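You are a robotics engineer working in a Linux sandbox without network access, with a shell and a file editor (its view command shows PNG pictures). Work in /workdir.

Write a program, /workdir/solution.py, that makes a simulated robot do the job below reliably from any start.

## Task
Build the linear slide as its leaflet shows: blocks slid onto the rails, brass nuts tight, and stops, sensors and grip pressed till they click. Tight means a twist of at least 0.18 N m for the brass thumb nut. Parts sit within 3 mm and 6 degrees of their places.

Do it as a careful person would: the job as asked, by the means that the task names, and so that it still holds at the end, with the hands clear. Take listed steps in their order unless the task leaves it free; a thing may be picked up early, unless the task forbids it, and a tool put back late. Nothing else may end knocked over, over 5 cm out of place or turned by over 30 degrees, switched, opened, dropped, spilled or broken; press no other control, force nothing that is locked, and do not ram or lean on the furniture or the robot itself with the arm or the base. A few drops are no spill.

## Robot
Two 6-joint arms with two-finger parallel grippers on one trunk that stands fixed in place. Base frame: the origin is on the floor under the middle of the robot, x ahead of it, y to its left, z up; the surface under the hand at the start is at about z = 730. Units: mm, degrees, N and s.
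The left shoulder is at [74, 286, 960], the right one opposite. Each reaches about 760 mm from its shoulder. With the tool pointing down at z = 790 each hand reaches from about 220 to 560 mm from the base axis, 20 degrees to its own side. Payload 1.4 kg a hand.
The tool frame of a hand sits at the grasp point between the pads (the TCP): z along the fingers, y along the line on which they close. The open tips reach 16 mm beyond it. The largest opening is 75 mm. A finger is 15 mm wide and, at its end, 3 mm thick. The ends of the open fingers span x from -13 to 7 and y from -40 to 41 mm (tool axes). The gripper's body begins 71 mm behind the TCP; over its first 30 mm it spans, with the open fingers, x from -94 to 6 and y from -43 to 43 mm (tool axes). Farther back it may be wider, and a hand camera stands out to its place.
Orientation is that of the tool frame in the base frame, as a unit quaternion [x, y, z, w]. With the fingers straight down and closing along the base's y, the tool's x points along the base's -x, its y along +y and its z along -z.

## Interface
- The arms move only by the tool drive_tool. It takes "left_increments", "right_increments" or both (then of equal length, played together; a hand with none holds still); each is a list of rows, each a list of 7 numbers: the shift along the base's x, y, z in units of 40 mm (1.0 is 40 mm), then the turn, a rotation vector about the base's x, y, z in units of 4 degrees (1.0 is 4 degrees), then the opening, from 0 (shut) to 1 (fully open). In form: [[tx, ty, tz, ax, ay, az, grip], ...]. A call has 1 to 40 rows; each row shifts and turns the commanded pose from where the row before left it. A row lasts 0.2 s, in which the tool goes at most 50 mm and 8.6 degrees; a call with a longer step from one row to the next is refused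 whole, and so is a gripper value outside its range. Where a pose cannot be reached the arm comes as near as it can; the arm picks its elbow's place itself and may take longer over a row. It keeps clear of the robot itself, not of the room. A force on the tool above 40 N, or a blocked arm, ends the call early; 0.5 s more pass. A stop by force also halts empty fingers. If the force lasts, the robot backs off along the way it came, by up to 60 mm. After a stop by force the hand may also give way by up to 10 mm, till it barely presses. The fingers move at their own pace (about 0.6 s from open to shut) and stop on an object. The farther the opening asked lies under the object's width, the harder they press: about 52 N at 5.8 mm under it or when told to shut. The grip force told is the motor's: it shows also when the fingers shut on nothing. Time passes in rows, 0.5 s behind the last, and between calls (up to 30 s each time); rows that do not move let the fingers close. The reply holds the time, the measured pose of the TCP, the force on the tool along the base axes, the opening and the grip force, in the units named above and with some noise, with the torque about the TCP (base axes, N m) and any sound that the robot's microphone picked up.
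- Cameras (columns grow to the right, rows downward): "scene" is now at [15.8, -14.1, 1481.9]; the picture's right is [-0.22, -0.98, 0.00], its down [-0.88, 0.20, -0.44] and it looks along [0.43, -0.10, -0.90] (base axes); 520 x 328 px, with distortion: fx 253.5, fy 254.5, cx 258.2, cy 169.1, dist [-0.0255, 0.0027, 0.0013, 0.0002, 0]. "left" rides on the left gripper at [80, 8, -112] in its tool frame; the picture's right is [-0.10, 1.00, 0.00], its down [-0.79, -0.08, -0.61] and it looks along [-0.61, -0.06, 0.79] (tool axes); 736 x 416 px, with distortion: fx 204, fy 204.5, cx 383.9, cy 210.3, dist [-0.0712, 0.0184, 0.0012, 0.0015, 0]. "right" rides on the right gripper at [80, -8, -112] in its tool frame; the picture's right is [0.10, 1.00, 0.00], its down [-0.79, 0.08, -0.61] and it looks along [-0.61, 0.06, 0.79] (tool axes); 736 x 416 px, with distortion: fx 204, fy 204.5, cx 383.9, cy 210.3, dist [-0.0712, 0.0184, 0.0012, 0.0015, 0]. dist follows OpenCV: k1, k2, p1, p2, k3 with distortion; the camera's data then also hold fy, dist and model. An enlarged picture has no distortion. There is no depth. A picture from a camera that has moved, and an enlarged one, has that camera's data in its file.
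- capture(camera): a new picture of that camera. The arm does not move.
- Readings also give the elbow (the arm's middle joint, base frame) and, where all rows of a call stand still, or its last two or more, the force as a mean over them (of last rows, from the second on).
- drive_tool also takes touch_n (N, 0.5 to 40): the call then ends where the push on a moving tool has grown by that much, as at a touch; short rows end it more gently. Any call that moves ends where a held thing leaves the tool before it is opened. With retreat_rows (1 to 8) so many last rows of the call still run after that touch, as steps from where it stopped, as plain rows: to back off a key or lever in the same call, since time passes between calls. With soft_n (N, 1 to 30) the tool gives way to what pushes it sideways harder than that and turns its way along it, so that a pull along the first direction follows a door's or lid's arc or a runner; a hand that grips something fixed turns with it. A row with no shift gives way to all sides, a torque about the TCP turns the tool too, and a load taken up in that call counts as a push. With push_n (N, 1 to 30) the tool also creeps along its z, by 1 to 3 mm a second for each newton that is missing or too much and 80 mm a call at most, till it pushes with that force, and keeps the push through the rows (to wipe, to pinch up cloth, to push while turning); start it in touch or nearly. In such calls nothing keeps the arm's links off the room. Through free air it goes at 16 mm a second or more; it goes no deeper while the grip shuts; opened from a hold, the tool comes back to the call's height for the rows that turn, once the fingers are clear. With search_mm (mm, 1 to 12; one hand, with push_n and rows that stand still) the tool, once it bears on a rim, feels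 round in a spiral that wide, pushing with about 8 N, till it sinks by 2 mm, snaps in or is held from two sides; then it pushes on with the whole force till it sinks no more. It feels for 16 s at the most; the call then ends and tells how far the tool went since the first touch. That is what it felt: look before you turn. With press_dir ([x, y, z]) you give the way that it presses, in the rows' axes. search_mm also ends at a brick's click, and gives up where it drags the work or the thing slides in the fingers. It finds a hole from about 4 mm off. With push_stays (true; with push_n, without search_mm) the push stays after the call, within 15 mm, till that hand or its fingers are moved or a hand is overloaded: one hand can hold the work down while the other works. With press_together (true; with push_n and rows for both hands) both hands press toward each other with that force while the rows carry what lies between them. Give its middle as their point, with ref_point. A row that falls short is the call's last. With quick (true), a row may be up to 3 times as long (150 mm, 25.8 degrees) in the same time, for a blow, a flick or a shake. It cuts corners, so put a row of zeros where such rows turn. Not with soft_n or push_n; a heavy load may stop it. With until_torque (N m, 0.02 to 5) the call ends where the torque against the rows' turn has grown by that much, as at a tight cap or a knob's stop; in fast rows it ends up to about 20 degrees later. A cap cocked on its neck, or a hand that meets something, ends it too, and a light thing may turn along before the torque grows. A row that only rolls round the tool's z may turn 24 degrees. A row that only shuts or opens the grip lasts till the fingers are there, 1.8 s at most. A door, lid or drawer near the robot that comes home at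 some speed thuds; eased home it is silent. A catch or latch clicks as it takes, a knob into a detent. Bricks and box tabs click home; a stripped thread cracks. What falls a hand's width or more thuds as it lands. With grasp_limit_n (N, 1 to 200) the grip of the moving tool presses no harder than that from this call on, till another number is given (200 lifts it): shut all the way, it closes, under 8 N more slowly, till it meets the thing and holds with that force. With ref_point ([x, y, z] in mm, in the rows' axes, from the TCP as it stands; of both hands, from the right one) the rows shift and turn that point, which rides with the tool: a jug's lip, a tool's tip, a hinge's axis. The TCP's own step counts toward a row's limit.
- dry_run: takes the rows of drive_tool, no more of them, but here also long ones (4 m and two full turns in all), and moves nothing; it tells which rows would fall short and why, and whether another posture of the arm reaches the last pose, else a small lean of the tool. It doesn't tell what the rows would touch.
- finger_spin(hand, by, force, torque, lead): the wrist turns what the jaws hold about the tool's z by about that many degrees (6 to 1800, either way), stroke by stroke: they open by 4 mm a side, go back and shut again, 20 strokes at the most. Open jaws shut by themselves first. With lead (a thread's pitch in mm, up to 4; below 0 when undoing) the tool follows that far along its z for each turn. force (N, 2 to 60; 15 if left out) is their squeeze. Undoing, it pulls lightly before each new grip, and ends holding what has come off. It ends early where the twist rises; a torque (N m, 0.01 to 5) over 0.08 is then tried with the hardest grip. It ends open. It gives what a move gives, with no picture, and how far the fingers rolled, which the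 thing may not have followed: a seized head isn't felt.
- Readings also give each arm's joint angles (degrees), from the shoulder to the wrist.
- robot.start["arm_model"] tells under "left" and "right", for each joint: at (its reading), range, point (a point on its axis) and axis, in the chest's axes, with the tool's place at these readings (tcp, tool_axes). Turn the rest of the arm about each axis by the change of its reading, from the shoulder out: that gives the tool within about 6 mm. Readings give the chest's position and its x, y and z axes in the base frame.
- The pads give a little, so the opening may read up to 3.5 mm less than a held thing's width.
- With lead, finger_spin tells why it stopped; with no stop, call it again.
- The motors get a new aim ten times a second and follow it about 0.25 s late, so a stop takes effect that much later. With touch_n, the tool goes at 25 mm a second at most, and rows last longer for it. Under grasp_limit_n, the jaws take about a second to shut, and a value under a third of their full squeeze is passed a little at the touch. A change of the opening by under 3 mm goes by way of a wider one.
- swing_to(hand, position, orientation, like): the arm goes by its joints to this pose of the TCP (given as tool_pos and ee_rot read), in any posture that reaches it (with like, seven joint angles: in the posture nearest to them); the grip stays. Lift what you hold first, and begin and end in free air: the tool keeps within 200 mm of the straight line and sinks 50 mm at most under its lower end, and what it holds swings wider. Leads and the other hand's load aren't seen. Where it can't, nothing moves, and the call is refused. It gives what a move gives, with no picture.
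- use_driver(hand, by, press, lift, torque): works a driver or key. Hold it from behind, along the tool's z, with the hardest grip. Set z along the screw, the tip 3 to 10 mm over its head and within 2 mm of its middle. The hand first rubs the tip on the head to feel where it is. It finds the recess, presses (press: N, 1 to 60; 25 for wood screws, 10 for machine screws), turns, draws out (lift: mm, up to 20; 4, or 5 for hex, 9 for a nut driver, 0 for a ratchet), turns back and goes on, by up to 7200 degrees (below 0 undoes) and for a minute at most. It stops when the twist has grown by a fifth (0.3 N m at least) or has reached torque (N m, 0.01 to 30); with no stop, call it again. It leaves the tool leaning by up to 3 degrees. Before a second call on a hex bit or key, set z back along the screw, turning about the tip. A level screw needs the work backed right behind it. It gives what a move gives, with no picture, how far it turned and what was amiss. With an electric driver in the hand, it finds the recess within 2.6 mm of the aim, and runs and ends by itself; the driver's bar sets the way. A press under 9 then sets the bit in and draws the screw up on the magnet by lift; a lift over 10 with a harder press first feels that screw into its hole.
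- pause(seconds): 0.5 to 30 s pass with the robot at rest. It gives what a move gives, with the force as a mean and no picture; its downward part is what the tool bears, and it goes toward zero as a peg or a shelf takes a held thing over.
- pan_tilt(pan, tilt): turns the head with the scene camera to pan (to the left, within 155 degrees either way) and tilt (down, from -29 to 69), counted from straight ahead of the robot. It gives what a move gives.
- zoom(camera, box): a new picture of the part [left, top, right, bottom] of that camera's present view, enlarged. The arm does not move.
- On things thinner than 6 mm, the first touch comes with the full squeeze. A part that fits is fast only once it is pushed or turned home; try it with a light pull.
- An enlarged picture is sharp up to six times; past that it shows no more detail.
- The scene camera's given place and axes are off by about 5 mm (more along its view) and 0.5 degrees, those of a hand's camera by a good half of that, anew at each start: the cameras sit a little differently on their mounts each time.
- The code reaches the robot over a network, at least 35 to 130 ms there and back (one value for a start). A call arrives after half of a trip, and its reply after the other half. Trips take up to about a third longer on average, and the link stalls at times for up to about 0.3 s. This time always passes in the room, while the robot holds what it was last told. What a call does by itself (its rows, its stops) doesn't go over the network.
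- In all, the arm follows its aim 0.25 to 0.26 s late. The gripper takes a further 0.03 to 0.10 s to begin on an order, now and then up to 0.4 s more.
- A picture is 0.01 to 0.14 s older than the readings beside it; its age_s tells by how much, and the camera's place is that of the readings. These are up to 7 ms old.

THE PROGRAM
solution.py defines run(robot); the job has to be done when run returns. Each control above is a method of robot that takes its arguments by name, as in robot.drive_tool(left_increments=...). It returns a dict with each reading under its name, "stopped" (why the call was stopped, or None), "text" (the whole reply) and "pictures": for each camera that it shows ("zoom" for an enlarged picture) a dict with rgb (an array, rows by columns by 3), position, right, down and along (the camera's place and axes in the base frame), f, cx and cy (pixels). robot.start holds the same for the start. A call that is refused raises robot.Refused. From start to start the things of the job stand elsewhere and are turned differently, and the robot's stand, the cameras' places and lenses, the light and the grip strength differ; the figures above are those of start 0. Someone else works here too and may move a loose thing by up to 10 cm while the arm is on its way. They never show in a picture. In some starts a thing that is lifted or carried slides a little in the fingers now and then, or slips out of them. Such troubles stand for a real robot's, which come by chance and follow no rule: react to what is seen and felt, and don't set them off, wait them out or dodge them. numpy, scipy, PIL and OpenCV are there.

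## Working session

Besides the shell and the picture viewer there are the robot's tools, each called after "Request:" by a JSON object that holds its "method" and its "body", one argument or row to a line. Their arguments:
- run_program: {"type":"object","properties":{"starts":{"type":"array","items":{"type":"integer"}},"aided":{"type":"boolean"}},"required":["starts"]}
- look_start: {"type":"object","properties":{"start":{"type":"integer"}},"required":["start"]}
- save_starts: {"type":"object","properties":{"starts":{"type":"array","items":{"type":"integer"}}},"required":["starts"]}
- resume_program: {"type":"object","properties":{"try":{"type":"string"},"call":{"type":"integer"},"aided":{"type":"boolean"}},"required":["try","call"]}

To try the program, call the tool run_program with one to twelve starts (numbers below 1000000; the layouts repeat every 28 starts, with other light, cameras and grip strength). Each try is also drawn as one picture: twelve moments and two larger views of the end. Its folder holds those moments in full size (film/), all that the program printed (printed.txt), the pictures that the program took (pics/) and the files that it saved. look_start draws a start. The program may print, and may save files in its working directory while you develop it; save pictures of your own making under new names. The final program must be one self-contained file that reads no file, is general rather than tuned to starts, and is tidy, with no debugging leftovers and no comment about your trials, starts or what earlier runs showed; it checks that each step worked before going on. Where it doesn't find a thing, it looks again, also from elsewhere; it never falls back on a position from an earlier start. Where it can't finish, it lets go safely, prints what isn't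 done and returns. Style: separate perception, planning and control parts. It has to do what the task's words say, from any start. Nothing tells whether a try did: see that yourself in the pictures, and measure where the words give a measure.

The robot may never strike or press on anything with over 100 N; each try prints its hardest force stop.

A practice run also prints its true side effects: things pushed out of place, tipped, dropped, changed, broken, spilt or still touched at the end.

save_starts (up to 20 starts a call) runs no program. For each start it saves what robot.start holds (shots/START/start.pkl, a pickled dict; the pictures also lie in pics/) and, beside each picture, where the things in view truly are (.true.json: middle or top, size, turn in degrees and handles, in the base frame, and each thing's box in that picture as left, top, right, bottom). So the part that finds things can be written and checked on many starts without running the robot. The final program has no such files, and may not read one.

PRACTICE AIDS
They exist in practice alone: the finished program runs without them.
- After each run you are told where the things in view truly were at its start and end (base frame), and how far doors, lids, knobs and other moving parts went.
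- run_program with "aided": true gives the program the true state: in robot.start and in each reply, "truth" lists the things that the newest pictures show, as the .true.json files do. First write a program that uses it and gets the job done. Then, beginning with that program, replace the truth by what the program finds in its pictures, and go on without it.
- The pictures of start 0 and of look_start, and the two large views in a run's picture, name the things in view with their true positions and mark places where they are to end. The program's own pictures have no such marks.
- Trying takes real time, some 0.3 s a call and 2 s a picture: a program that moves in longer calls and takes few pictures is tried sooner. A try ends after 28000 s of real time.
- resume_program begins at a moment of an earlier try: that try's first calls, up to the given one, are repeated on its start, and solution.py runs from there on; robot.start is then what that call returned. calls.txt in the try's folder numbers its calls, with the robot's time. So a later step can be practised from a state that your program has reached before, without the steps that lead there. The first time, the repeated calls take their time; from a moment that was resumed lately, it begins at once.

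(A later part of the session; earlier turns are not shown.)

View /workdir/tmp/leaf.png

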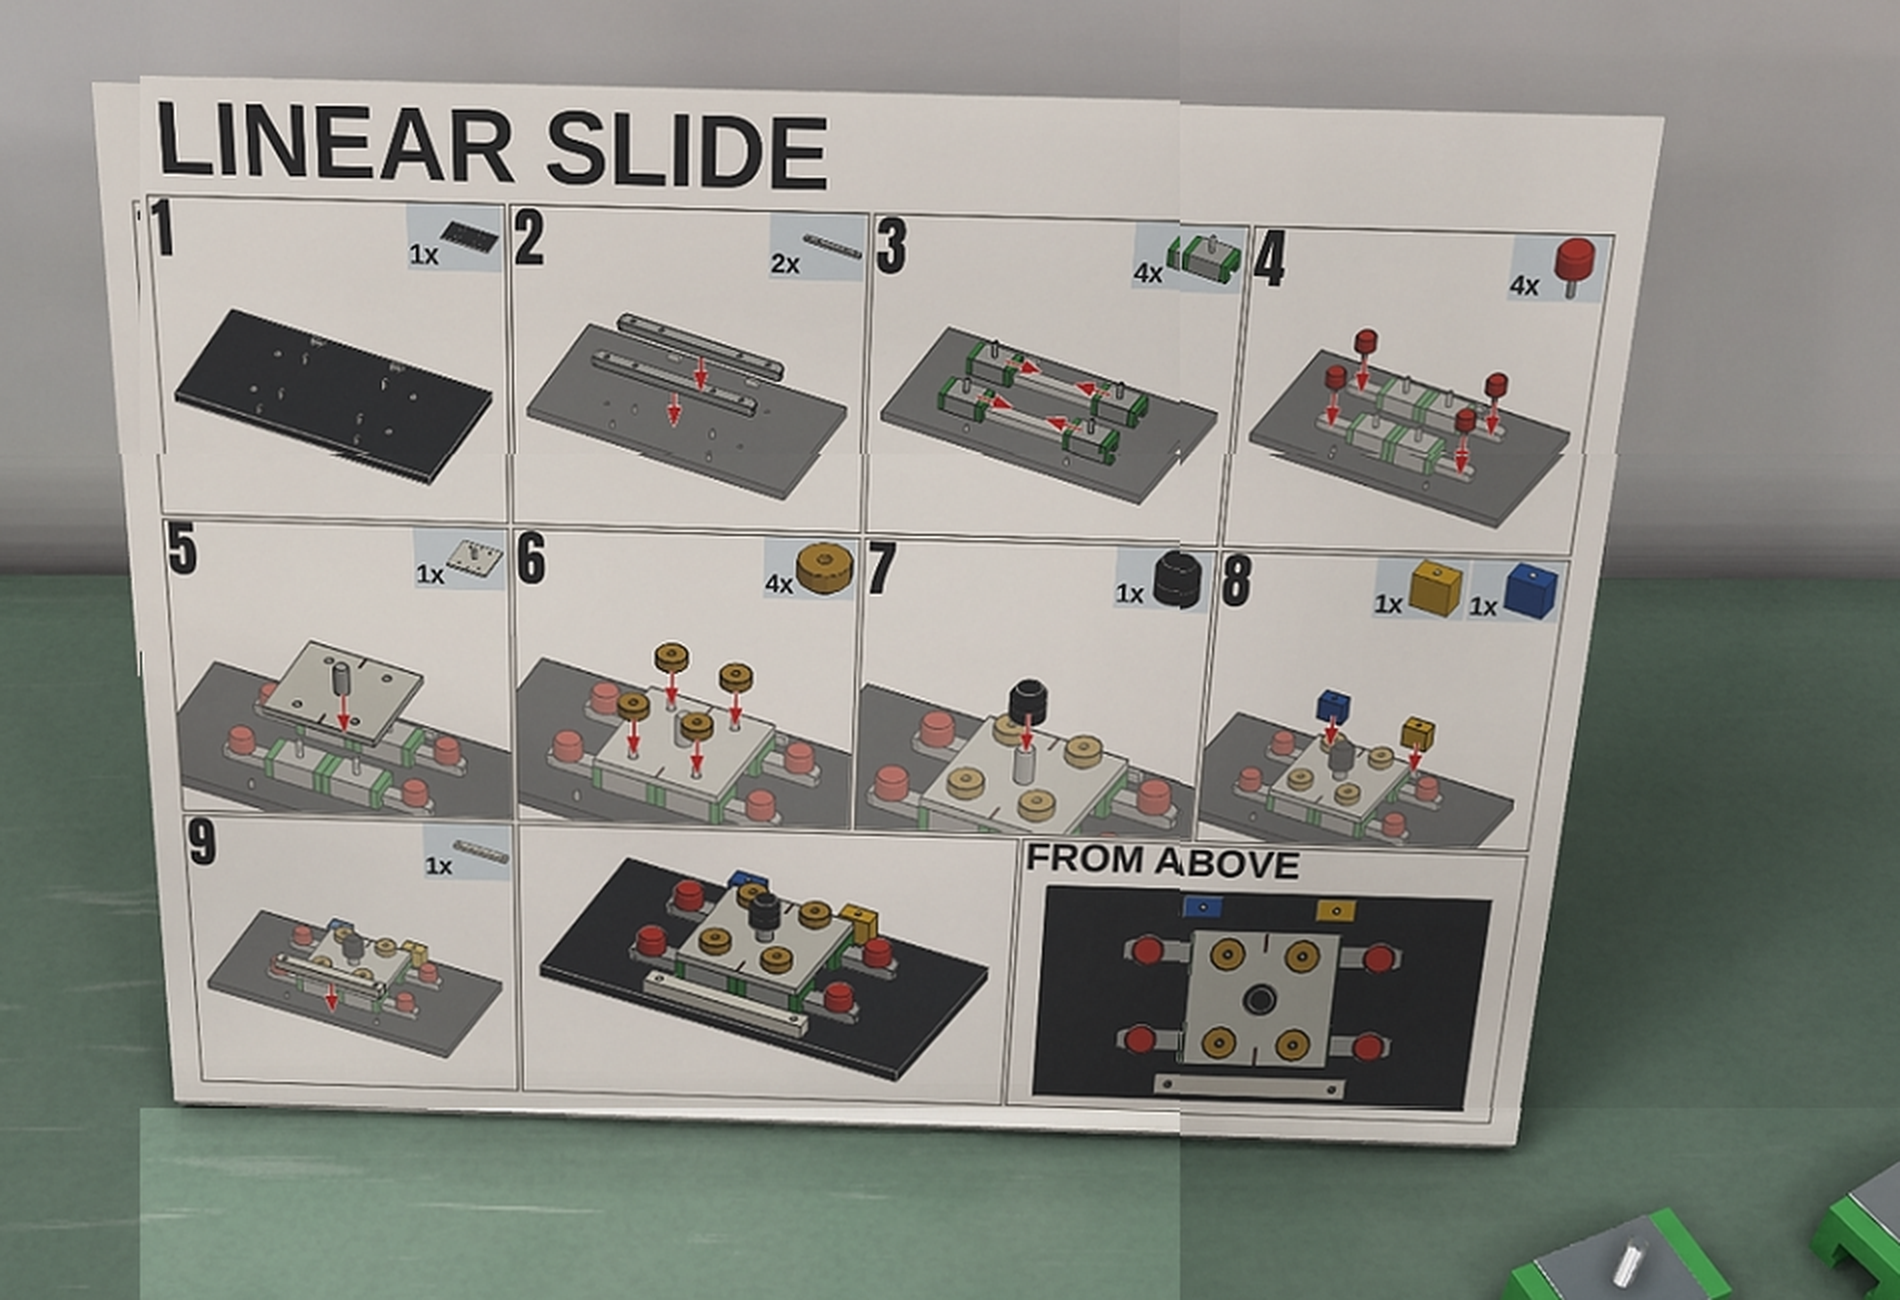

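View /workdir/tmp/parts.png

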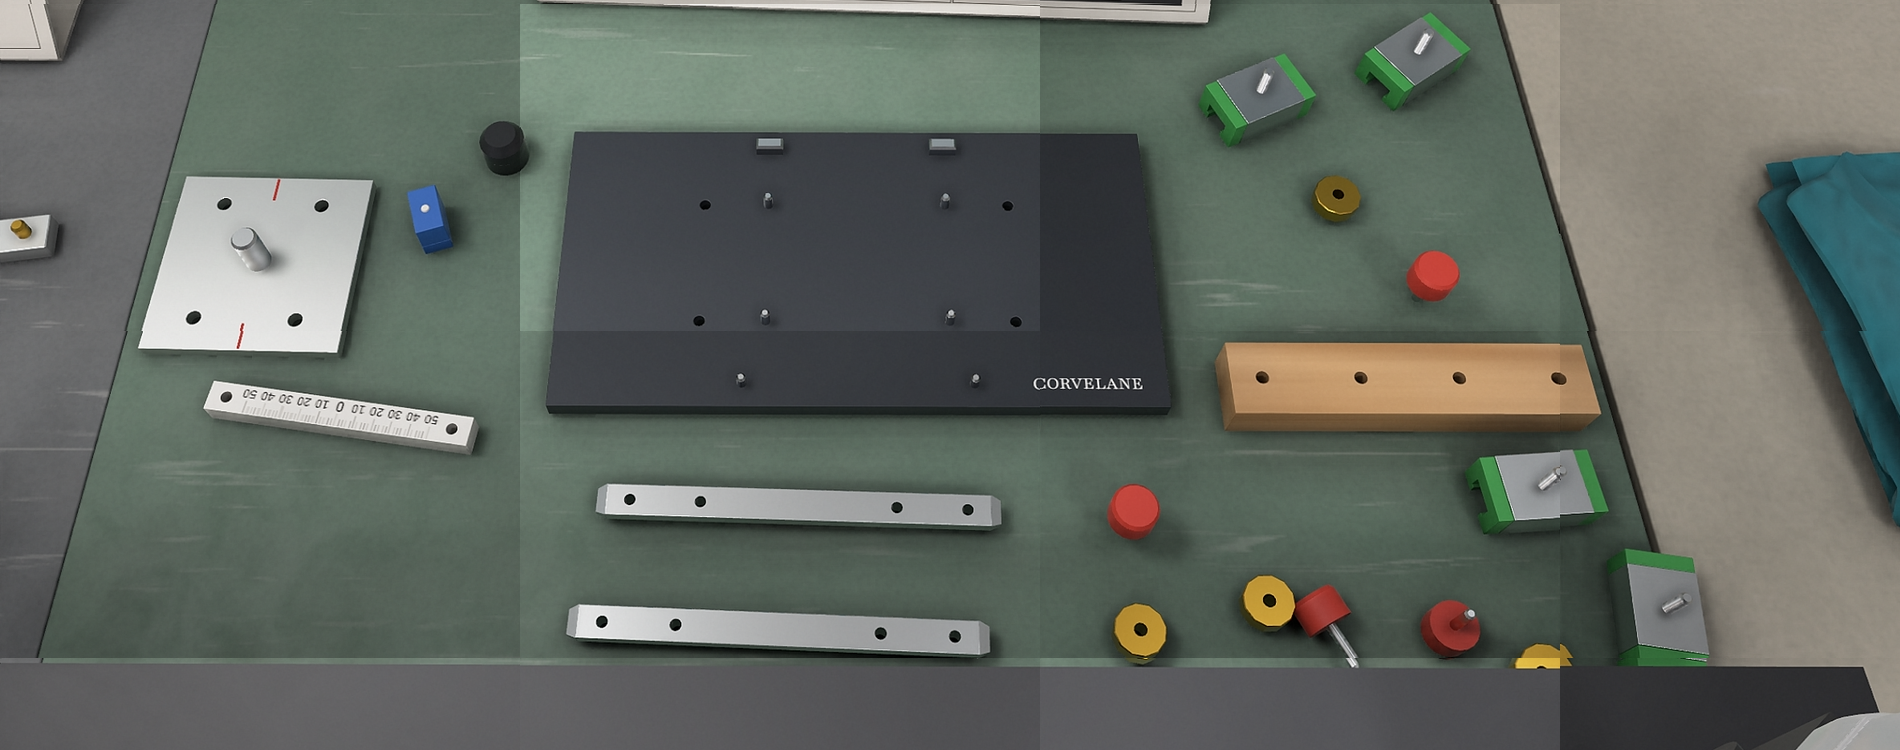

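```bash
cd /workdir; python3 -c "
import json,pickle
for s in range(14):
    seen={}
    for c in ['scene','left','right']:
        for t in json.load(open(f'shots/{s}/pics/000_{c}.true.json'))['things']:
            seen[(t['name'],tuple(t['centre']))]=t
    st=pickle.load(open(f'shots/{s}/start.pkl','rb'))
    print('==',s,st['chest position'],st['left_tool_pos'],st['right_tool_pos'],[(p['f'],p['rgb'].shape[:2]) for p in st['pictures'].values()])
    d={}
    for (n,c),t in sorted(seen.items()):
        d.setdefault(n,[]).append('(%d,%d,%d|%d%s)'%(*c,t['yaw'],'' if not t['tilt'] else ' t%d'%t['tilt']))
    print('   ','; '.join(n.split()[-1]+' '+' '.join(v) for n,v in d.items()))
"
cat > solution.py <<'EOF'
import numpy as np, pickle
def run(robot):
    s=robot.start
    L=np.array(s['left_tool_pos']);R=np.array(s['right_tool_pos'])
    dl=(np.array([200,520,1000])-L)/40/16; dr=(np.array([200,-560,1000])-R)/40/16
    r=robot.drive_tool(left_increments=[[*dl,0,0,0.5,1]]*16,right_increments=[[*dr,0,0,-0.5,1]]*16)
    r=robot.pan_tilt(pan=0,tilt=58)
    r=robot.capture(camera='scene')
    r=robot.zoom(camera='scene',box=[170,50,350,163])
    r=robot.zoom(camera='scene',box=[80,140,270,260])
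    r=robot.zoom(camera='scene',box=[250,140,440,260])
EOF
```

```text
== 0 [0.1, 0.0, 960.0] [268.8, 54.2, 987.2] [274.2, -285.5, 945.5] [(253.5, (328, 520)), (204.0, (416, 736)), (204.0, (416, 736))]
    nut (186,-352,737|160) (205,-158,737|125) (219,-223,737|167) (449,-298,737|144); stop (205,-253,742|-63 t90) (207,-311,749|-73 t180) (390,-335,749|-37); block (211,-414,751|-8) (275,-369,751|-86) (516,-262,751|-65) (544,-361,751|-56); bed (405,-22,742|-90); rail (206,18,737|88) (267,9,737|-92); table (407,314,748|89); bar (315,252,737|82)
== 1 [-0.1, 0.0, 960.0] [324.0, 69.0, 948.4] [323.2, -226.8, 945.7] [(280.2, (328, 520)), (204.0, (416, 736)), (204.0, (416, 736))]
    nut (196,-378,737|-75) (253,-268,737|-107) (265,-137,737|-31) (273,-216,737|-17); stop (182,-213,749|132) (414,-291,749|2) (512,-259,749|156); block (198,-55,751|164) (432,-207,751|-75) (503,-176,751|175) (588,-229,751|-13); bed (405,28,742|-90); rail (179,202,737|-93) (219,152,737|-89); table (420,346,748|-80); bar (322,347,737|-91)
== 2 [-0.1, 0.1, 960.1] [323.5, 70.9, 948.4] [231.5, -497.5, 993.0] [(247.8, (328, 520)), (204.0, (416, 736)), (204.0, (416, 736))]
    nut (233,-147,737|-141) (316,-353,737|-174) (433,-288,737|-101) (525,-378,737|-163); stop (283,-230,749|-145) (305,-167,749|138) (606,-112,749|-149); block (446,-349,751|-95) (534,-275,751|-10) (582,-175,751|94) (651,-352,751|141); bed (455,-22,742|-90); rail (254,23,737|-94) (299,40,737|-86); table (477,258,748|-175); bar (346,261,737|-88)
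== 3 [0.0, -0.2, 960.1] [320.4, 86.9, 946.7] [306.6, -541.0, 948.3] [(248.0, (328, 520)), (204.0, (416, 736)), (204.0, (416, 736))]
    nut (299,-191,737|109) (365,-130,737|-23) (374,-182,737|55) (656,-179,737|34); stop (328,-279,749|89) (377,-249,749|-156) (456,-299,753|45 t4); block (496,-133,751|-95) (566,-180,751|-83) (628,-272,751|-63) (723,-242,751|-93); bed (505,78,742|-90); rail (310,39,737|-106) (379,25,737|-89); table (646,382,748|39); bar (422,374,737|118)
== 4 [-0.1, -0.0, 960.0] [357.6, 167.0, 946.4] [271.8, -448.3, 980.2] [(277.2, (328, 520)), (204.0, (416, 736)), (204.0, (416, 736))]
    nut (279,-191,737|-23) (280,-70,737|96) (309,-141,737|-179) (328,-48,737|-115); stop (358,-202,753|156 t4) (584,35,749|-87) (695,-201,749|65); block (476,-214,751|-93) (486,-100,751|-158) (546,-195,751|-78) (582,-94,751|-89); bed (455,128,742|-90); rail (270,67,737|-88) (311,114,737|-86); table (504,375,748|-7); bar (330,433,737|118)
== 5 [-0.1, 0.0, 960.1] [314.9, 114.2, 946.0] [338.0, -201.1, 946.2] [(248.9, (328, 520)), (204.0, (416, 736)), (204.0, (416, 736))]
    nut (185,-129,737|138) (194,-322,737|-39) (224,-237,737|10) (246,-305,737|-118); stop (173,-7,749|114) (259,-163,749|-177) (484,-370,749|12); block (409,-255,751|102) (410,-341,751|-78) (498,-191,751|-78) (589,-285,751|59); bed (405,28,742|-90); rail (217,36,737|-91) (257,1,737|88); table (261,273,748|80); bar (330,429,737|-9)
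== 6 [0.1, 0.0, 960.0] [347.2, 496.4, 949.4] [367.7, -248.9, 945.4] [(266.5, (328, 520)), (204.0, (416, 736)), (204.0, (416, 736))]
    nut (325,44,737|-160) (341,-181,737|-60) (379,14,737|-66) (430,-17,737|179); stop (339,-307,749|-5) (626,-161,749|53) (725,-165,749|14); block (406,-116,751|-129) (427,-267,751|-87) (560,-227,751|77) (631,-262,751|63); bed (555,78,742|-90); rail (341,188,737|82) (430,133,737|-85); table (648,365,748|83); bar (520,371,737|104)
== 7 [0.1, -0.3, 960.0] [273.3, -8.1, 949.9] [379.1, -311.7, 947.1] [(238.0, (328, 520)), (204.0, (416, 736)), (204.0, (416, 736))]
    nut (266,-196,737|130) (329,-247,737|-135) (590,-302,737|-110) (665,-298,737|106); stop (284,-441,749|-119 t180) (429,-306,749|72) (516,-297,749|-59); block (269,-387,751|128) (450,-417,751|-99) (532,-427,751|24) (732,-407,751|-141); bed (470,-83,742|88); rail (231,-1,737|-94) (334,24,737|-91); table (629,284,748|-73); bar (430,241,737|106)
== 8 [-0.1, 0.1, 959.9] [272.0, 34.2, 947.5] [277.4, -280.3, 945.1] [(252.0, (328, 520)), (204.0, (416, 736)), (204.0, (416, 736))]
    nut (189,-293,737|55) (223,-184,737|-102) (234,-410,737|75) (402,-400,737|61); stop (223,-348,749|70) (267,-186,749|-89) (631,-352,749|36); block (401,-323,751|-77) (474,-295,751|-102) (479,-378,751|130) (558,-368,751|-19); bed (405,-72,742|-90); rail (202,-23,737|100) (267,-35,737|-96); table (494,270,748|-82); bar (284,287,737|25)
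== 9 [0.1, -0.1, 960.1] [271.5, 40.0, 947.5] [332.6, -212.0, 989.6] [(230.8, (328, 520)), (204.0, (416, 736)), (204.0, (416, 736))]
    nut (223,-243,737|-26) (231,-356,737|-113) (274,-273,737|83) (297,-341,737|-11); stop (293,-274,742|-36 t90) (346,-370,749|-122) (643,-271,749|-44); block (241,-176,751|176) (444,-237,751|89) (465,-383,751|90) (522,-307,751|25); bed (455,-22,742|-90); rail (256,-11,737|70) (333,-54,737|-85); table (524,323,748|-136); bar (336,253,737|50)
== 10 [-0.0, 0.1, 960.1] [268.4, 42.0, 949.4] [319.4, -230.4, 971.5] [(244.5, (328, 520)), (204.0, (416, 736)), (204.0, (416, 736))]
    nut (193,-91,737|56) (463,-173,737|131) (528,-295,737|157) (532,-184,737|-72); stop (422,-339,749|178) (479,-243,749|177) (549,-106,749|-65); block (247,-258,751|112) (265,-181,751|1) (398,-236,751|-92) (635,-312,751|41); bed (405,28,742|-90); rail (215,52,737|-101) (277,4,737|-96); table (316,350,748|61); bar (307,234,737|8)
== 11 [0.0, -0.1, 960.0] [379.5, 194.7, 946.5] [317.9, -94.0, 946.5] [(275.9, (328, 520)), (204.0, (416, 736)), (204.0, (416, 736))]
    nut (279,-36,737|-47) (289,-147,737|-67) (330,4,737|-90) (485,-154,737|123); stop (268,51,749|21) (597,-177,749|-94) (602,-122,749|-118); block (365,-137,751|87) (541,-281,751|-46) (693,-264,751|-132) (713,-144,751|-11); bed (505,128,742|-90); rail (317,136,737|-91) (380,111,737|-96); table (684,468,748|24); bar (342,535,737|171)
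== 12 [0.1, 0.0, 959.9] [295.3, 155.5, 1015.0] [316.0, -102.3, 945.9] [(221.9, (328, 520)), (204.0, (416, 736)), (204.0, (416, 736))]
    nut (283,-119,737|-41) (302,-175,737|-164) (333,5,737|25) (347,-126,737|-37); stop (361,-68,749|37) (585,-246,749|-116) (628,110,749|38); block (509,-212,751|-96) (540,-112,751|62) (628,-93,751|83) (678,-210,751|-74); bed (505,128,742|-90); rail (319,188,737|-93) (377,194,737|-94); table (524,402,748|1); bar (422,507,737|-15)
== 13 [-0.2, -0.1, 960.1] [273.5, 8.5, 948.2] [362.6, -314.5, 945.9] [(272.5, (328, 520)), (204.0, (416, 736)), (204.0, (416, 736))]
    nut (184,-295,737|-169) (224,-427,737|2) (253,-363,737|-177) (281,-421,737|113); stop (260,-254,749|-137) (426,-400,749|93) (453,-315,749|-86); block (186,-358,751|-103) (398,-294,751|98) (521,-392,751|0) (536,-476,751|143); bed (405,-72,742|-90); rail (185,-133,737|87) (230,-12,737|-87); table (518,279,748|-95); bar (351,182,737|-25)
```

Request:
{"method": "run_program", "body": {
  "starts": [1,2,3,4,5,6],
  "aided": true
}}

```text
start 1: the program ran to its end; ended at 5 s after 6 calls; force stops 0; side effects: none; picture: runs/004_start1/film.png
truly, at the start (base frame, mm): slide bed middle [405.0, 28.0, 742.0], turned -90.0 degrees; slide rail middle [179.0, 202.0, 737.0], turned -93.0 degrees; slide rail middle [219.0, 152.0, 737.0], turned -89.0 degrees; runner block middle [503.0, -176.0, 751.0], turned 175.0 degrees; runner block middle [588.0, -229.0, 751.0], turned -13.0 degrees; runner block middle [432.0, -207.0, 751.0], turned -75.0 degrees; runner block middle [198.0, -55.0, 751.0], turned 164.0 degrees; slide table middle [420.0, 346.0, 748.0], turned -80.0 degrees; white scale bar middle [322.0, 347.0, 737.0], turned -91.0 degrees; brass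 thumb nut middle [196.0, -378.0, 737.0], turned -75.0 degrees; red end stop middle [182.0, -213.0, 749.0], turned 132.0 degrees; brass thumb nut middle [265.0, -137.0, 737.0], turned -31.0 degrees; red end stop middle [414.0, -291.0, 749.0], turned 2.0 degrees; brass thumb nut middle [253.0, -268.0, 737.0], turned -107.0 degrees; red end stop middle [512.0, -259.0, 749.0], turned 156.0 degrees; brass thumb nut middle [273.0, -216.0, 737.0], turned -17.0 degrees
truly, at the end (base frame, mm): slide bed middle [405.0, 28.0, 742.0], turned -90.0 degrees; slide rail middle [179.0, 202.0, 737.0], turned -93.0 degrees; slide rail middle [219.0, 152.0, 737.0], turned -89.0 degrees; runner block middle [503.0, -176.0, 751.0], turned 175.0 degrees; runner block middle [588.0, -229.0, 751.0], turned -13.0 degrees; runner block middle [432.0, -207.0, 751.0], turned -75.0 degrees; runner block middle [198.0, -55.0, 751.0], turned 164.0 degrees; slide table middle [420.0, 346.0, 748.0], turned -80.0 degrees; white scale bar middle [322.0, 347.0, 737.0], turned -91.0 degrees; brass thumb nut middle [196.0, -378.0, 737.0], turned -75.0 degrees; red end stop middle [182.0, -213.0, 749.0], turned 132.0 degrees; brass thumb nut middle [265.0, -137.0, 737.0], turned -31.0 degrees; red end stop middle [414.0, -291.0, 749.0], turned 2.0 degrees; brass thumb nut middle [253.0, -268.0, 737.0], turned -107.0 degrees; red end stop middle [512.0, -259.0, 749.0], turned 156.0 degrees; brass thumb nut middle [273.0, -216.0, 737.0], turned -17.0 degrees

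start 2: the program ran to its end; ended at 6 s after 6 calls; force stops 0; side effects: none; picture: runs/004_start2/film.png
truly, at the start (base frame, mm): slide bed middle [455.0, -22.0, 742.0], turned -90.0 degrees; slide rail middle [299.0, 40.0, 737.0], turned -86.0 degrees; slide rail middle [254.0, 23.0, 737.0], turned -94.0 degrees; runner block middle [582.0, -175.0, 751.0], turned 94.0 degrees; runner block middle [534.0, -275.0, 751.0], turned -10.0 degrees; runner block middle [651.0, -352.0, 751.0], turned 141.0 degrees; runner block middle [446.0, -349.0, 751.0], turned -95.0 degrees; slide table middle [477.0, 258.0, 748.0], turned -175.0 degrees; white scale bar middle [346.0, 261.0, 737.0], turned -88.0 degrees; brass thumb nut middle [233.0, -147.0, 737.0], turned -141.0 degrees; red end stop middle [606.0, -112.0, 749.0], turned -149.0 degrees; brass thumb nut middle [433.0, -288.0, 737.0], turned -101.0 degrees; red end stop middle [305.0, -167.0, 749.0], turned 138.0 degrees; brass thumb nut middle [316.0, -353.0, 737.0], turned -174.0 degrees; red end stop middle [283.0, -230.0, 749.0], turned -145.0 degrees; brass thumb nut middle [525.0, -378.0, 737.0], turned -163.0 degrees
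truly, at the end (base frame, mm): slide bed middle [455.0, -22.0, 742.0], turned -90.0 degrees; slide rail middle [299.0, 40.0, 737.0], turned -86.0 degrees; slide rail middle [254.0, 23.0, 737.0], turned -94.0 degrees; runner block middle [582.0, -175.0, 751.0], turned 94.0 degrees; runner block middle [534.0, -275.0, 751.0], turned -10.0 degrees; runner block middle [651.0, -352.0, 751.0], turned 141.0 degrees; runner block middle [446.0, -349.0, 751.0], turned -95.0 degrees; slide table middle [477.0, 258.0, 748.0], turned -175.0 degrees; white scale bar middle [346.0, 261.0, 737.0], turned -88.0 degrees; brass thumb nut middle [233.0, -147.0, 737.0], turned -141.0 degrees; red end stop middle [606.0, -112.0, 749.0], turned -149.0 degrees; brass thumb nut middle [433.0, -288.0, 737.0], turned -101.0 degrees; red end stop middle [305.0, -167.0, 749.0], turned 138.0 degrees; brass thumb nut middle [316.0, -353.0, 737.0], turned -174.0 degrees; red end stop middle [283.0, -230.0, 749.0], turned -145.0 degrees; brass thumb nut middle [525.0, -378.0, 737.0], turned -163.0 degrees

start 3: the program ran to its end; ended at 5 s after 6 calls; force stops 0; side effects: none; picture: runs/004_start3/film.png
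truly, at the start (base frame, mm): slide bed middle [505.0, 78.0, 742.0], turned -90.0 degrees; slide rail middle [379.0, 25.0, 737.0], turned -89.0 degrees; slide rail middle [310.0, 39.0, 737.0], turned -106.0 degrees; runner block middle [566.0, -180.0, 751.0], turned -83.0 degrees; runner block middle [723.0, -242.0, 751.0], turned -93.0 degrees; runner block middle [496.0, -133.0, 751.0], turned -95.0 degrees; runner block middle [628.0, -272.0, 751.0], turned -63.0 degrees; slide table middle [646.0, 382.0, 748.0], turned 39.0 degrees; white scale bar middle [422.0, 374.0, 737.0], turned 118.0 degrees; brass thumb nut middle [365.0, -130.0, 737.0], turned -23.0 degrees; red end stop middle [456.0, -299.0, 753.0], turned 45.0 degrees; brass thumb nut middle [374.0, -182.0, 737.0], turned 55.0 degrees; red end stop middle [328.0, -279.0, 749.0], turned 89.0 degrees; brass thumb nut middle [299.0, -191.0, 737.0], turned 109.0 degrees; red end stop middle [377.0, -249.0, 749.0], turned -156.0 degrees; brass thumb nut middle [656.0, -179.0, 737.0], turned 34.0 degrees
truly, at the end (base frame, mm): slide bed middle [505.0, 78.0, 742.0], turned -90.0 degrees; slide rail middle [379.0, 25.0, 737.0], turned -89.0 degrees; slide rail middle [310.0, 39.0, 737.0], turned -106.0 degrees; runner block middle [566.0, -180.0, 751.0], turned -83.0 degrees; runner block middle [723.0, -242.0, 751.0], turned -93.0 degrees; runner block middle [496.0, -133.0, 751.0], turned -95.0 degrees; runner block middle [628.0, -272.0, 751.0], turned -63.0 degrees; slide table middle [646.0, 382.0, 748.0], turned 39.0 degrees; white scale bar middle [422.0, 374.0, 737.0], turned 118.0 degrees; brass thumb nut middle [365.0, -130.0, 737.0], turned -23.0 degrees; red end stop middle [456.0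, -299.0, 753.0], turned 45.0 degrees; brass thumb nut middle [374.0, -182.0, 737.0], turned 55.0 degrees; red end stop middle [328.0, -279.0, 749.0], turned 89.0 degrees; brass thumb nut middle [299.0, -191.0, 737.0], turned 109.0 degrees; red end stop middle [377.0, -249.0, 749.0], turned -156.0 degrees; brass thumb nut middle [656.0, -179.0, 737.0], turned 34.0 degrees

start 4: the program ran to its end; ended at 6 s after 6 calls; force stops 0; side effects: none; picture: runs/004_start4/film.png
truly, at the start (base frame, mm): slide bed middle [455.0, 128.0, 742.0], turned -90.0 degrees; slide rail middle [311.0, 114.0, 737.0], turned -86.0 degrees; slide rail middle [270.0, 67.0, 737.0], turned -88.0 degrees; runner block middle [582.0, -94.0, 751.0], turned -89.0 degrees; runner block middle [546.0, -195.0, 751.0], turned -78.0 degrees; runner block middle [486.0, -100.0, 751.0], turned -158.0 degrees; runner block middle [476.0, -214.0, 751.0], turned -93.0 degrees; slide table middle [504.0, 375.0, 748.0], turned -7.0 degrees; white scale bar middle [330.0, 433.0, 737.0], turned 118.0 degrees; brass thumb nut middle [309.0, -141.0, 737.0], turned -179.0 degrees; red end stop middle [584.0, 35.0, 749.0], turned -87.0 degrees; brass thumb nut middle [328.0, -48.0, 737.0], turned -115.0 degrees; red end stop middle [358.0, -202.0, 753.0], turned 156.0 degrees; brass thumb nut middle [280.0, -70.0, 737.0], turned 96.0 degrees; red end stop middle [695.0, -201.0, 749.0], turned 65.0 degrees; brass thumb nut middle [279.0, -191.0, 737.0], turned -23.0 degrees
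truly, at the end (base frame, mm): slide bed middle [455.0, 128.0, 742.0], turned -90.0 degrees; slide rail middle [311.0, 114.0, 737.0], turned -86.0 degrees; slide rail middle [270.0, 67.0, 737.0], turned -88.0 degrees; runner block middle [582.0, -94.0, 751.0], turned -89.0 degrees; runner block middle [546.0, -195.0, 751.0], turned -78.0 degrees; runner block middle [486.0, -100.0, 751.0], turned -158.0 degrees; runner block middle [476.0, -214.0, 751.0], turned -93.0 degrees; slide table middle [504.0, 375.0, 748.0], turned -7.0 degrees; white scale bar middle [330.0, 433.0, 737.0], turned 118.0 degrees; brass thumb nut middle [309.0, -141.0, 737.0], turned -179.0 degrees; red end stop middle [584.0, 35.0, 749.0], turned -87.0 degrees; brass thumb nut middle [328.0, -48.0, 737.0], turned -115.0 degrees; red end stop middle [358.0, -202.0, 753.0], turned 156.0 degrees; brass thumb nut middle [280.0, -70.0, 737.0], turned 96.0 degrees; red end stop middle [695.0, -201.0, 749.0], turned 65.0 degrees; brass thumb nut middle [279.0, -191.0, 737.0], turned -23.0 degrees

start 5: the program ran to its end; ended at 5 s after 6 calls; force stops 0; side effects: none; picture: runs/004_start5/film.png
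truly, at the start (base frame, mm): slide bed middle [405.0, 28.0, 742.0], turned -90.0 degrees; slide rail middle [257.0, 1.0, 737.0], turned 88.0 degrees; slide rail middle [217.0, 36.0, 737.0], turned -91.0 degrees; runner block middle [498.0, -191.0, 751.0], turned -78.0 degrees; runner block middle [589.0, -285.0, 751.0], turned 59.0 degrees; runner block middle [409.0, -255.0, 751.0], turned 102.0 degrees; runner block middle [410.0, -341.0, 751.0], turned -78.0 degrees; slide table middle [261.0, 273.0, 748.0], turned 80.0 degrees; white scale bar middle [330.0, 429.0, 737.0], turned -9.0 degrees; brass thumb nut middle [185.0, -129.0, 737.0], turned 138.0 degrees; red end stop middle [484.0, -370.0, 749.0], turned 12.0 degrees; brass thumb nut middle [224.0, -237.0, 737.0], turned 10.0 degrees; red end stop middle [259.0, -163.0, 749.0], turned -177.0 degrees; brass thumb nut middle [194.0, -322.0, 737.0], turned -39.0 degrees; red end stop middle [173.0, -7.0, 749.0], turned 114.0 degrees; brass thumb nut middle [246.0, -305.0, 737.0], turned -118.0 degrees
truly, at the end (base frame, mm): slide bed middle [405.0, 28.0, 742.0], turned -90.0 degrees; slide rail middle [257.0, 1.0, 737.0], turned 88.0 degrees; slide rail middle [217.0, 36.0, 737.0], turned -91.0 degrees; runner block middle [498.0, -191.0, 751.0], turned -78.0 degrees; runner block middle [589.0, -285.0, 751.0], turned 59.0 degrees; runner block middle [409.0, -255.0, 751.0], turned 102.0 degrees; runner block middle [410.0, -341.0, 751.0], turned -78.0 degrees; slide table middle [261.0, 273.0, 748.0], turned 80.0 degrees; white scale bar middle [330.0, 429.0, 737.0], turned -9.0 degrees; brass thumb nut middle [185.0, -129.0, 737.0], turned 138.0 degrees; red end stop middle [484.0, -370.0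, 749.0], turned 12.0 degrees; brass thumb nut middle [224.0, -237.0, 737.0], turned 10.0 degrees; red end stop middle [259.0, -163.0, 749.0], turned -177.0 degrees; brass thumb nut middle [194.0, -322.0, 737.0], turned -39.0 degrees; red end stop middle [173.0, -7.0, 749.0], turned 114.0 degrees; brass thumb nut middle [246.0, -305.0, 737.0], turned -118.0 degrees

start 6: the program ran to its end; ended at 5 s after 6 calls; force stops 0; side effects: none; picture: runs/004_start6/film.png
truly, at the start (base frame, mm): slide bed middle [555.0, 78.0, 742.0], turned -90.0 degrees; slide rail middle [430.0, 133.0, 737.0], turned -85.0 degrees; slide rail middle [341.0, 188.0, 737.0], turned 82.0 degrees; runner block middle [560.0, -227.0, 751.0], turned 77.0 degrees; runner block middle [631.0, -262.0, 751.0], turned 63.0 degrees; runner block middle [427.0, -267.0, 751.0], turned -87.0 degrees; runner block middle [406.0, -116.0, 751.0], turned -129.0 degrees; slide table middle [648.0, 365.0, 748.0], turned 83.0 degrees; white scale bar middle [520.0, 371.0, 737.0], turned 104.0 degrees; brass thumb nut middle [379.0, 14.0, 737.0], turned -66.0 degrees; red end stop middle [626.0, -161.0, 749.0], turned 53.0 degrees; brass thumb nut middle [325.0, 44.0, 737.0], turned -160.0 degrees; red end stop middle [339.0, -307.0, 749.0], turned -5.0 degrees; brass thumb nut middle [430.0, -17.0, 737.0], turned 179.0 degrees; red end stop middle [725.0, -165.0, 749.0], turned 14.0 degrees; brass thumb nut middle [341.0, -181.0, 737.0], turned -60.0 degrees
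truly, at the end (base frame, mm): slide bed middle [555.0, 78.0, 742.0], turned -90.0 degrees; slide rail middle [430.0, 133.0, 737.0], turned -85.0 degrees; slide rail middle [341.0, 188.0, 737.0], turned 82.0 degrees; runner block middle [560.0, -227.0, 751.0], turned 77.0 degrees; runner block middle [631.0, -262.0, 751.0], turned 63.0 degrees; runner block middle [427.0, -267.0, 751.0], turned -87.0 degrees; runner block middle [406.0, -116.0, 751.0], turned -129.0 degrees; slide table middle [648.0, 365.0, 748.0], turned 83.0 degrees; white scale bar middle [520.0, 371.0, 737.0], turned 104.0 degrees; brass thumb nut middle [379.0, 14.0, 737.0], turned -66.0 degrees; red end stop middle [626.0, -161.0, 749.0], turned 53.0 degrees; brass thumb nut middle [325.0, 44.0, 737.0], turned -160.0 degrees; red end stop middle [339.0, -307.0, 749.0], turned -5.0 degrees; brass thumb nut middle [430.0, -17.0, 737.0], turned 179.0 degrees; red end stop middle [725.0, -165.0, 749.0], turned 14.0 degrees; brass thumb nut middle [341.0, -181.0, 737.0], turned -60.0 degrees
```

```bash
cd /workdir; cat > mos.py <<'EOF'
import sys
from PIL import Image
def mosaic(files,out,cols=3,scale=1.0):
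    ims=[Image.open(f).convert('RGB') if isinstance(f,str) else f for f in files]
    ims=[i.resize((int(i.width*scale),int(i.height*scale)),Image.LANCZOS) if scale!=1 else i for i in ims]
    W=max(i.width for i in ims);H=max(i.height for i in ims)
    M=Image.new('RGB',(W*cols,H*((len(ims)+cols-1)//cols)))
    for k,im in enumerate(ims): M.paste(im,((k%cols)*W,(k//cols)*H))
    M.save(out)
if __name__=='__main__':
    mosaic(sys.argv[4:],sys.argv[1],int(sys.argv[2]),float(sys.argv[3]))
EOF
f=""; for s in 1 2 3 4 5 6; do f="$f runs/004_start$s/pics/005_zoom.png runs/004_start$s/pics/006_zoom.png runs/004_start$s/pics/007_zoom.png"; done; python3 mos.py tmp/m.png 3 1 $f
```

```text
Traceback (most recent call last):
  File "/workdir/mos.py", line 11, in <module>
    mosaic(sys.argv[4:],sys.argv[1],int(sys.argv[2]),float(sys.argv[3]))
    ~~~~~~^^^^^^^^^^^^^^^^^^^^^^^^^^^^^^^^^^^^^^^^^^^^^^^^^^^^^^^^^^^^^^
  File "/workdir/mos.py", line 4, in mosaic
    ims=[Image.open(f).convert('RGB') if isinstance(f,str) else f for f in files]
         ~~~~~~~~~~^^^
FileNotFoundError: [Errno 2] No such file or directory: 'runs/004_start3/pics/007_zoom.png'
```

View /workdir/tmp/m.png

```text
The path /workdir/tmp/m.png does not exist. Please provide a valid path.
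```

```bash
cd /workdir; ls runs/004_start3/pics runs/004_start1/pics; f=""; for s in 1 2 3 4 5 6; do f="$f $(ls runs/004_start$s/pics/*_zoom.png)"; done; python3 mos.py tmp/m.png 3 1 $f
```

```text
runs/004_start1/pics:
000_left.json
000_left.png
000_right.json
000_right.png
000_scene.json
000_scene.png
004_scene.json
004_scene.png
005_zoom.json
005_zoom.png
006_zoom.json
006_zoom.png
007_zoom.json
007_zoom.png

runs/004_start3/pics:
000_left.json
000_left.png
000_right.json
000_right.png
000_scene.json
000_scene.png
003_scene.json
003_scene.png
004_zoom.json
004_zoom.png
005_zoom.json
005_zoom.png
006_zoom.json
006_zoom.png
```

View /workdir/tmp/m.png

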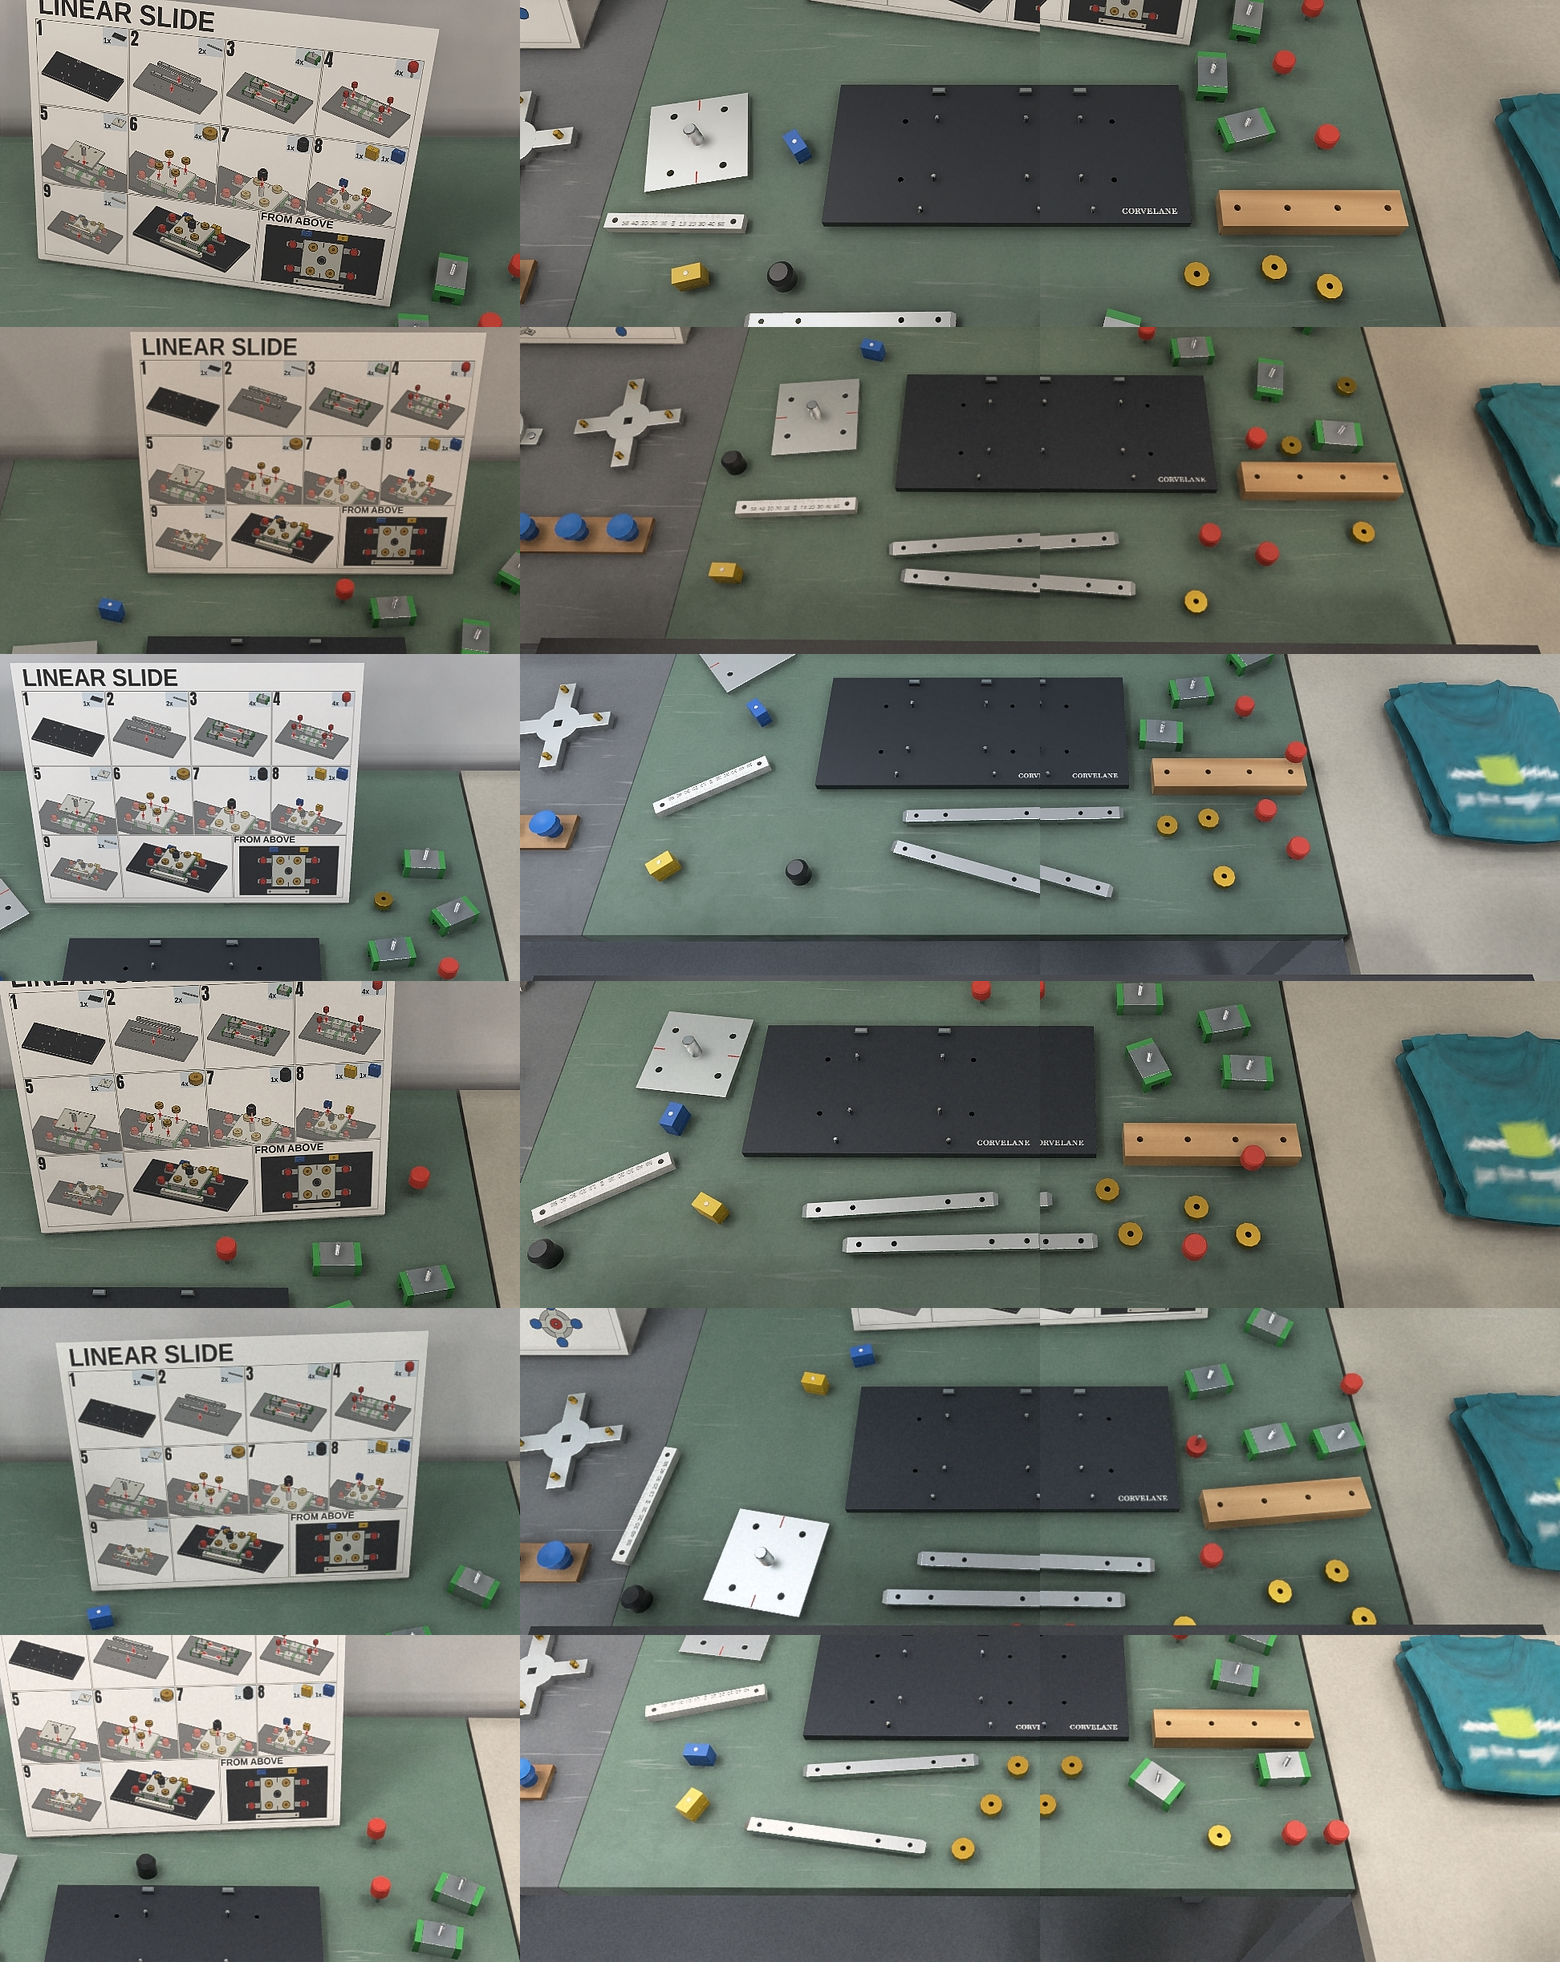

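```bash
cd /workdir; cat > solution.py <<'EOF'
import numpy as np, pickle, os, time
from scipy.spatial.transform import Rotation as Rot
LOG=[]
def run(robot):
    print(os.getcwd(), os.cpu_count(), time.time())
    s=robot.start
    last=[s]
    def call(name,**k):
        t=time.time()
        r=getattr(robot,name)(**k)
        LOG.append((name,k,r,time.time()-t))
        if 'left_tool_pos' in r: last[0]=r
        return r
    cmd={h:(np.array(s[h+'_tool_pos']),Rot.from_quat(s[h+'_ee_rot'])) for h in('left','right')}
    DOWN=Rot.from_quat([0,1,0,0])
    def go(h,p,yaw=0,tilt=0,g=1,still=1,quiet=False):
        R=Rot.from_euler('z',yaw,degrees=True)*Rot.from_euler('y',-tilt,degrees=True)*DOWN
        p=np.array(p,float)
        d=p-cmd[h][0]; rv=(R*cmd[h][1].inv()).as_rotvec(degrees=True)
        n=int(max(1,np.ceil(np.linalg.norm(d)/30),np.ceil(np.linalg.norm(rv)/7)))
        r=call('drive_tool',**{h+'_increments':[[*(d/40/n),*(rv/4/n),g]]*n+[[0]*6+[g]]*still})
        cmd[h]=(p,R)
        e=np.array(r[h+'_tool_pos'])-p; er=(Rot.from_quat(r[h+'_ee_rot'])*R.inv()).as_rotvec(degrees=True)
        print(h,p,yaw,tilt,'err',e.round(1),er.round(1),'F',r[h+'_contact_force'],r['stopped'],r[h+'_joint angles'])
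        return r
    go('left',[200,520,1000],30)
    for p,yaw,tilt in [((380,-60,860),30,0),((380,-60,800),30,0),((380,-60,800),0,0),((380,-60,800),90,0),((380,-60,800),-30,0),((400,0,800),40,20),((440,40,800),40,35),((350,-150,830),60,0),((300,-60,830),0,0),((440,-120,830),70,10),((380,-60,800),30,0)]:
        go('right',p,yaw,tilt)
        r=call('capture',camera='right')
    print(r.keys(), r['text'])
    r=call('zoom',camera='right',box=[200,40,568,248]); print(r['text'],r['pictures']['zoom']['rgb'].shape)
    r=call('zoom',camera='right',box=[300,100,450,250]); print(r['text'],r['pictures']['zoom']['rgb'].shape)
    p=np.array([380,-60,800.])
    for ax in range(3):
        for d in [1,1,1,1,-1,-1,-1,-1]:
            p[ax]+=d
            go('right',p,30,0)
            call('capture',camera='right')
    for g in (0.7,0.35,0.2,0):
        go('right',p,30,0,g,still=4); call('capture',camera='right')
    go('right',[250,-450,950],0)
    for p,yaw,tilt in [((380,40,860),-30,0),((380,40,800),-30,0),((380,40,800),0,0),((380,40,800),-90,0),((380,40,800),30,0),((400,-20,800),-40,20),((440,-60,800),-40,35),((350,130,830),-60,0),((300,40,830),0,0),((440,100,830),-70,10),((380,40,800),-30,0)]:
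        go('left',p,yaw,tilt)
        call('capture',camera='left')
    pickle.dump((s,LOG),open('log.pkl','wb'))
    for n in ('drive_tool','capture','zoom'): print(n,np.mean([l[3] for l in LOG if l[0]==n]))
    print(time.time())
EOF
```

```text
(no output)
```

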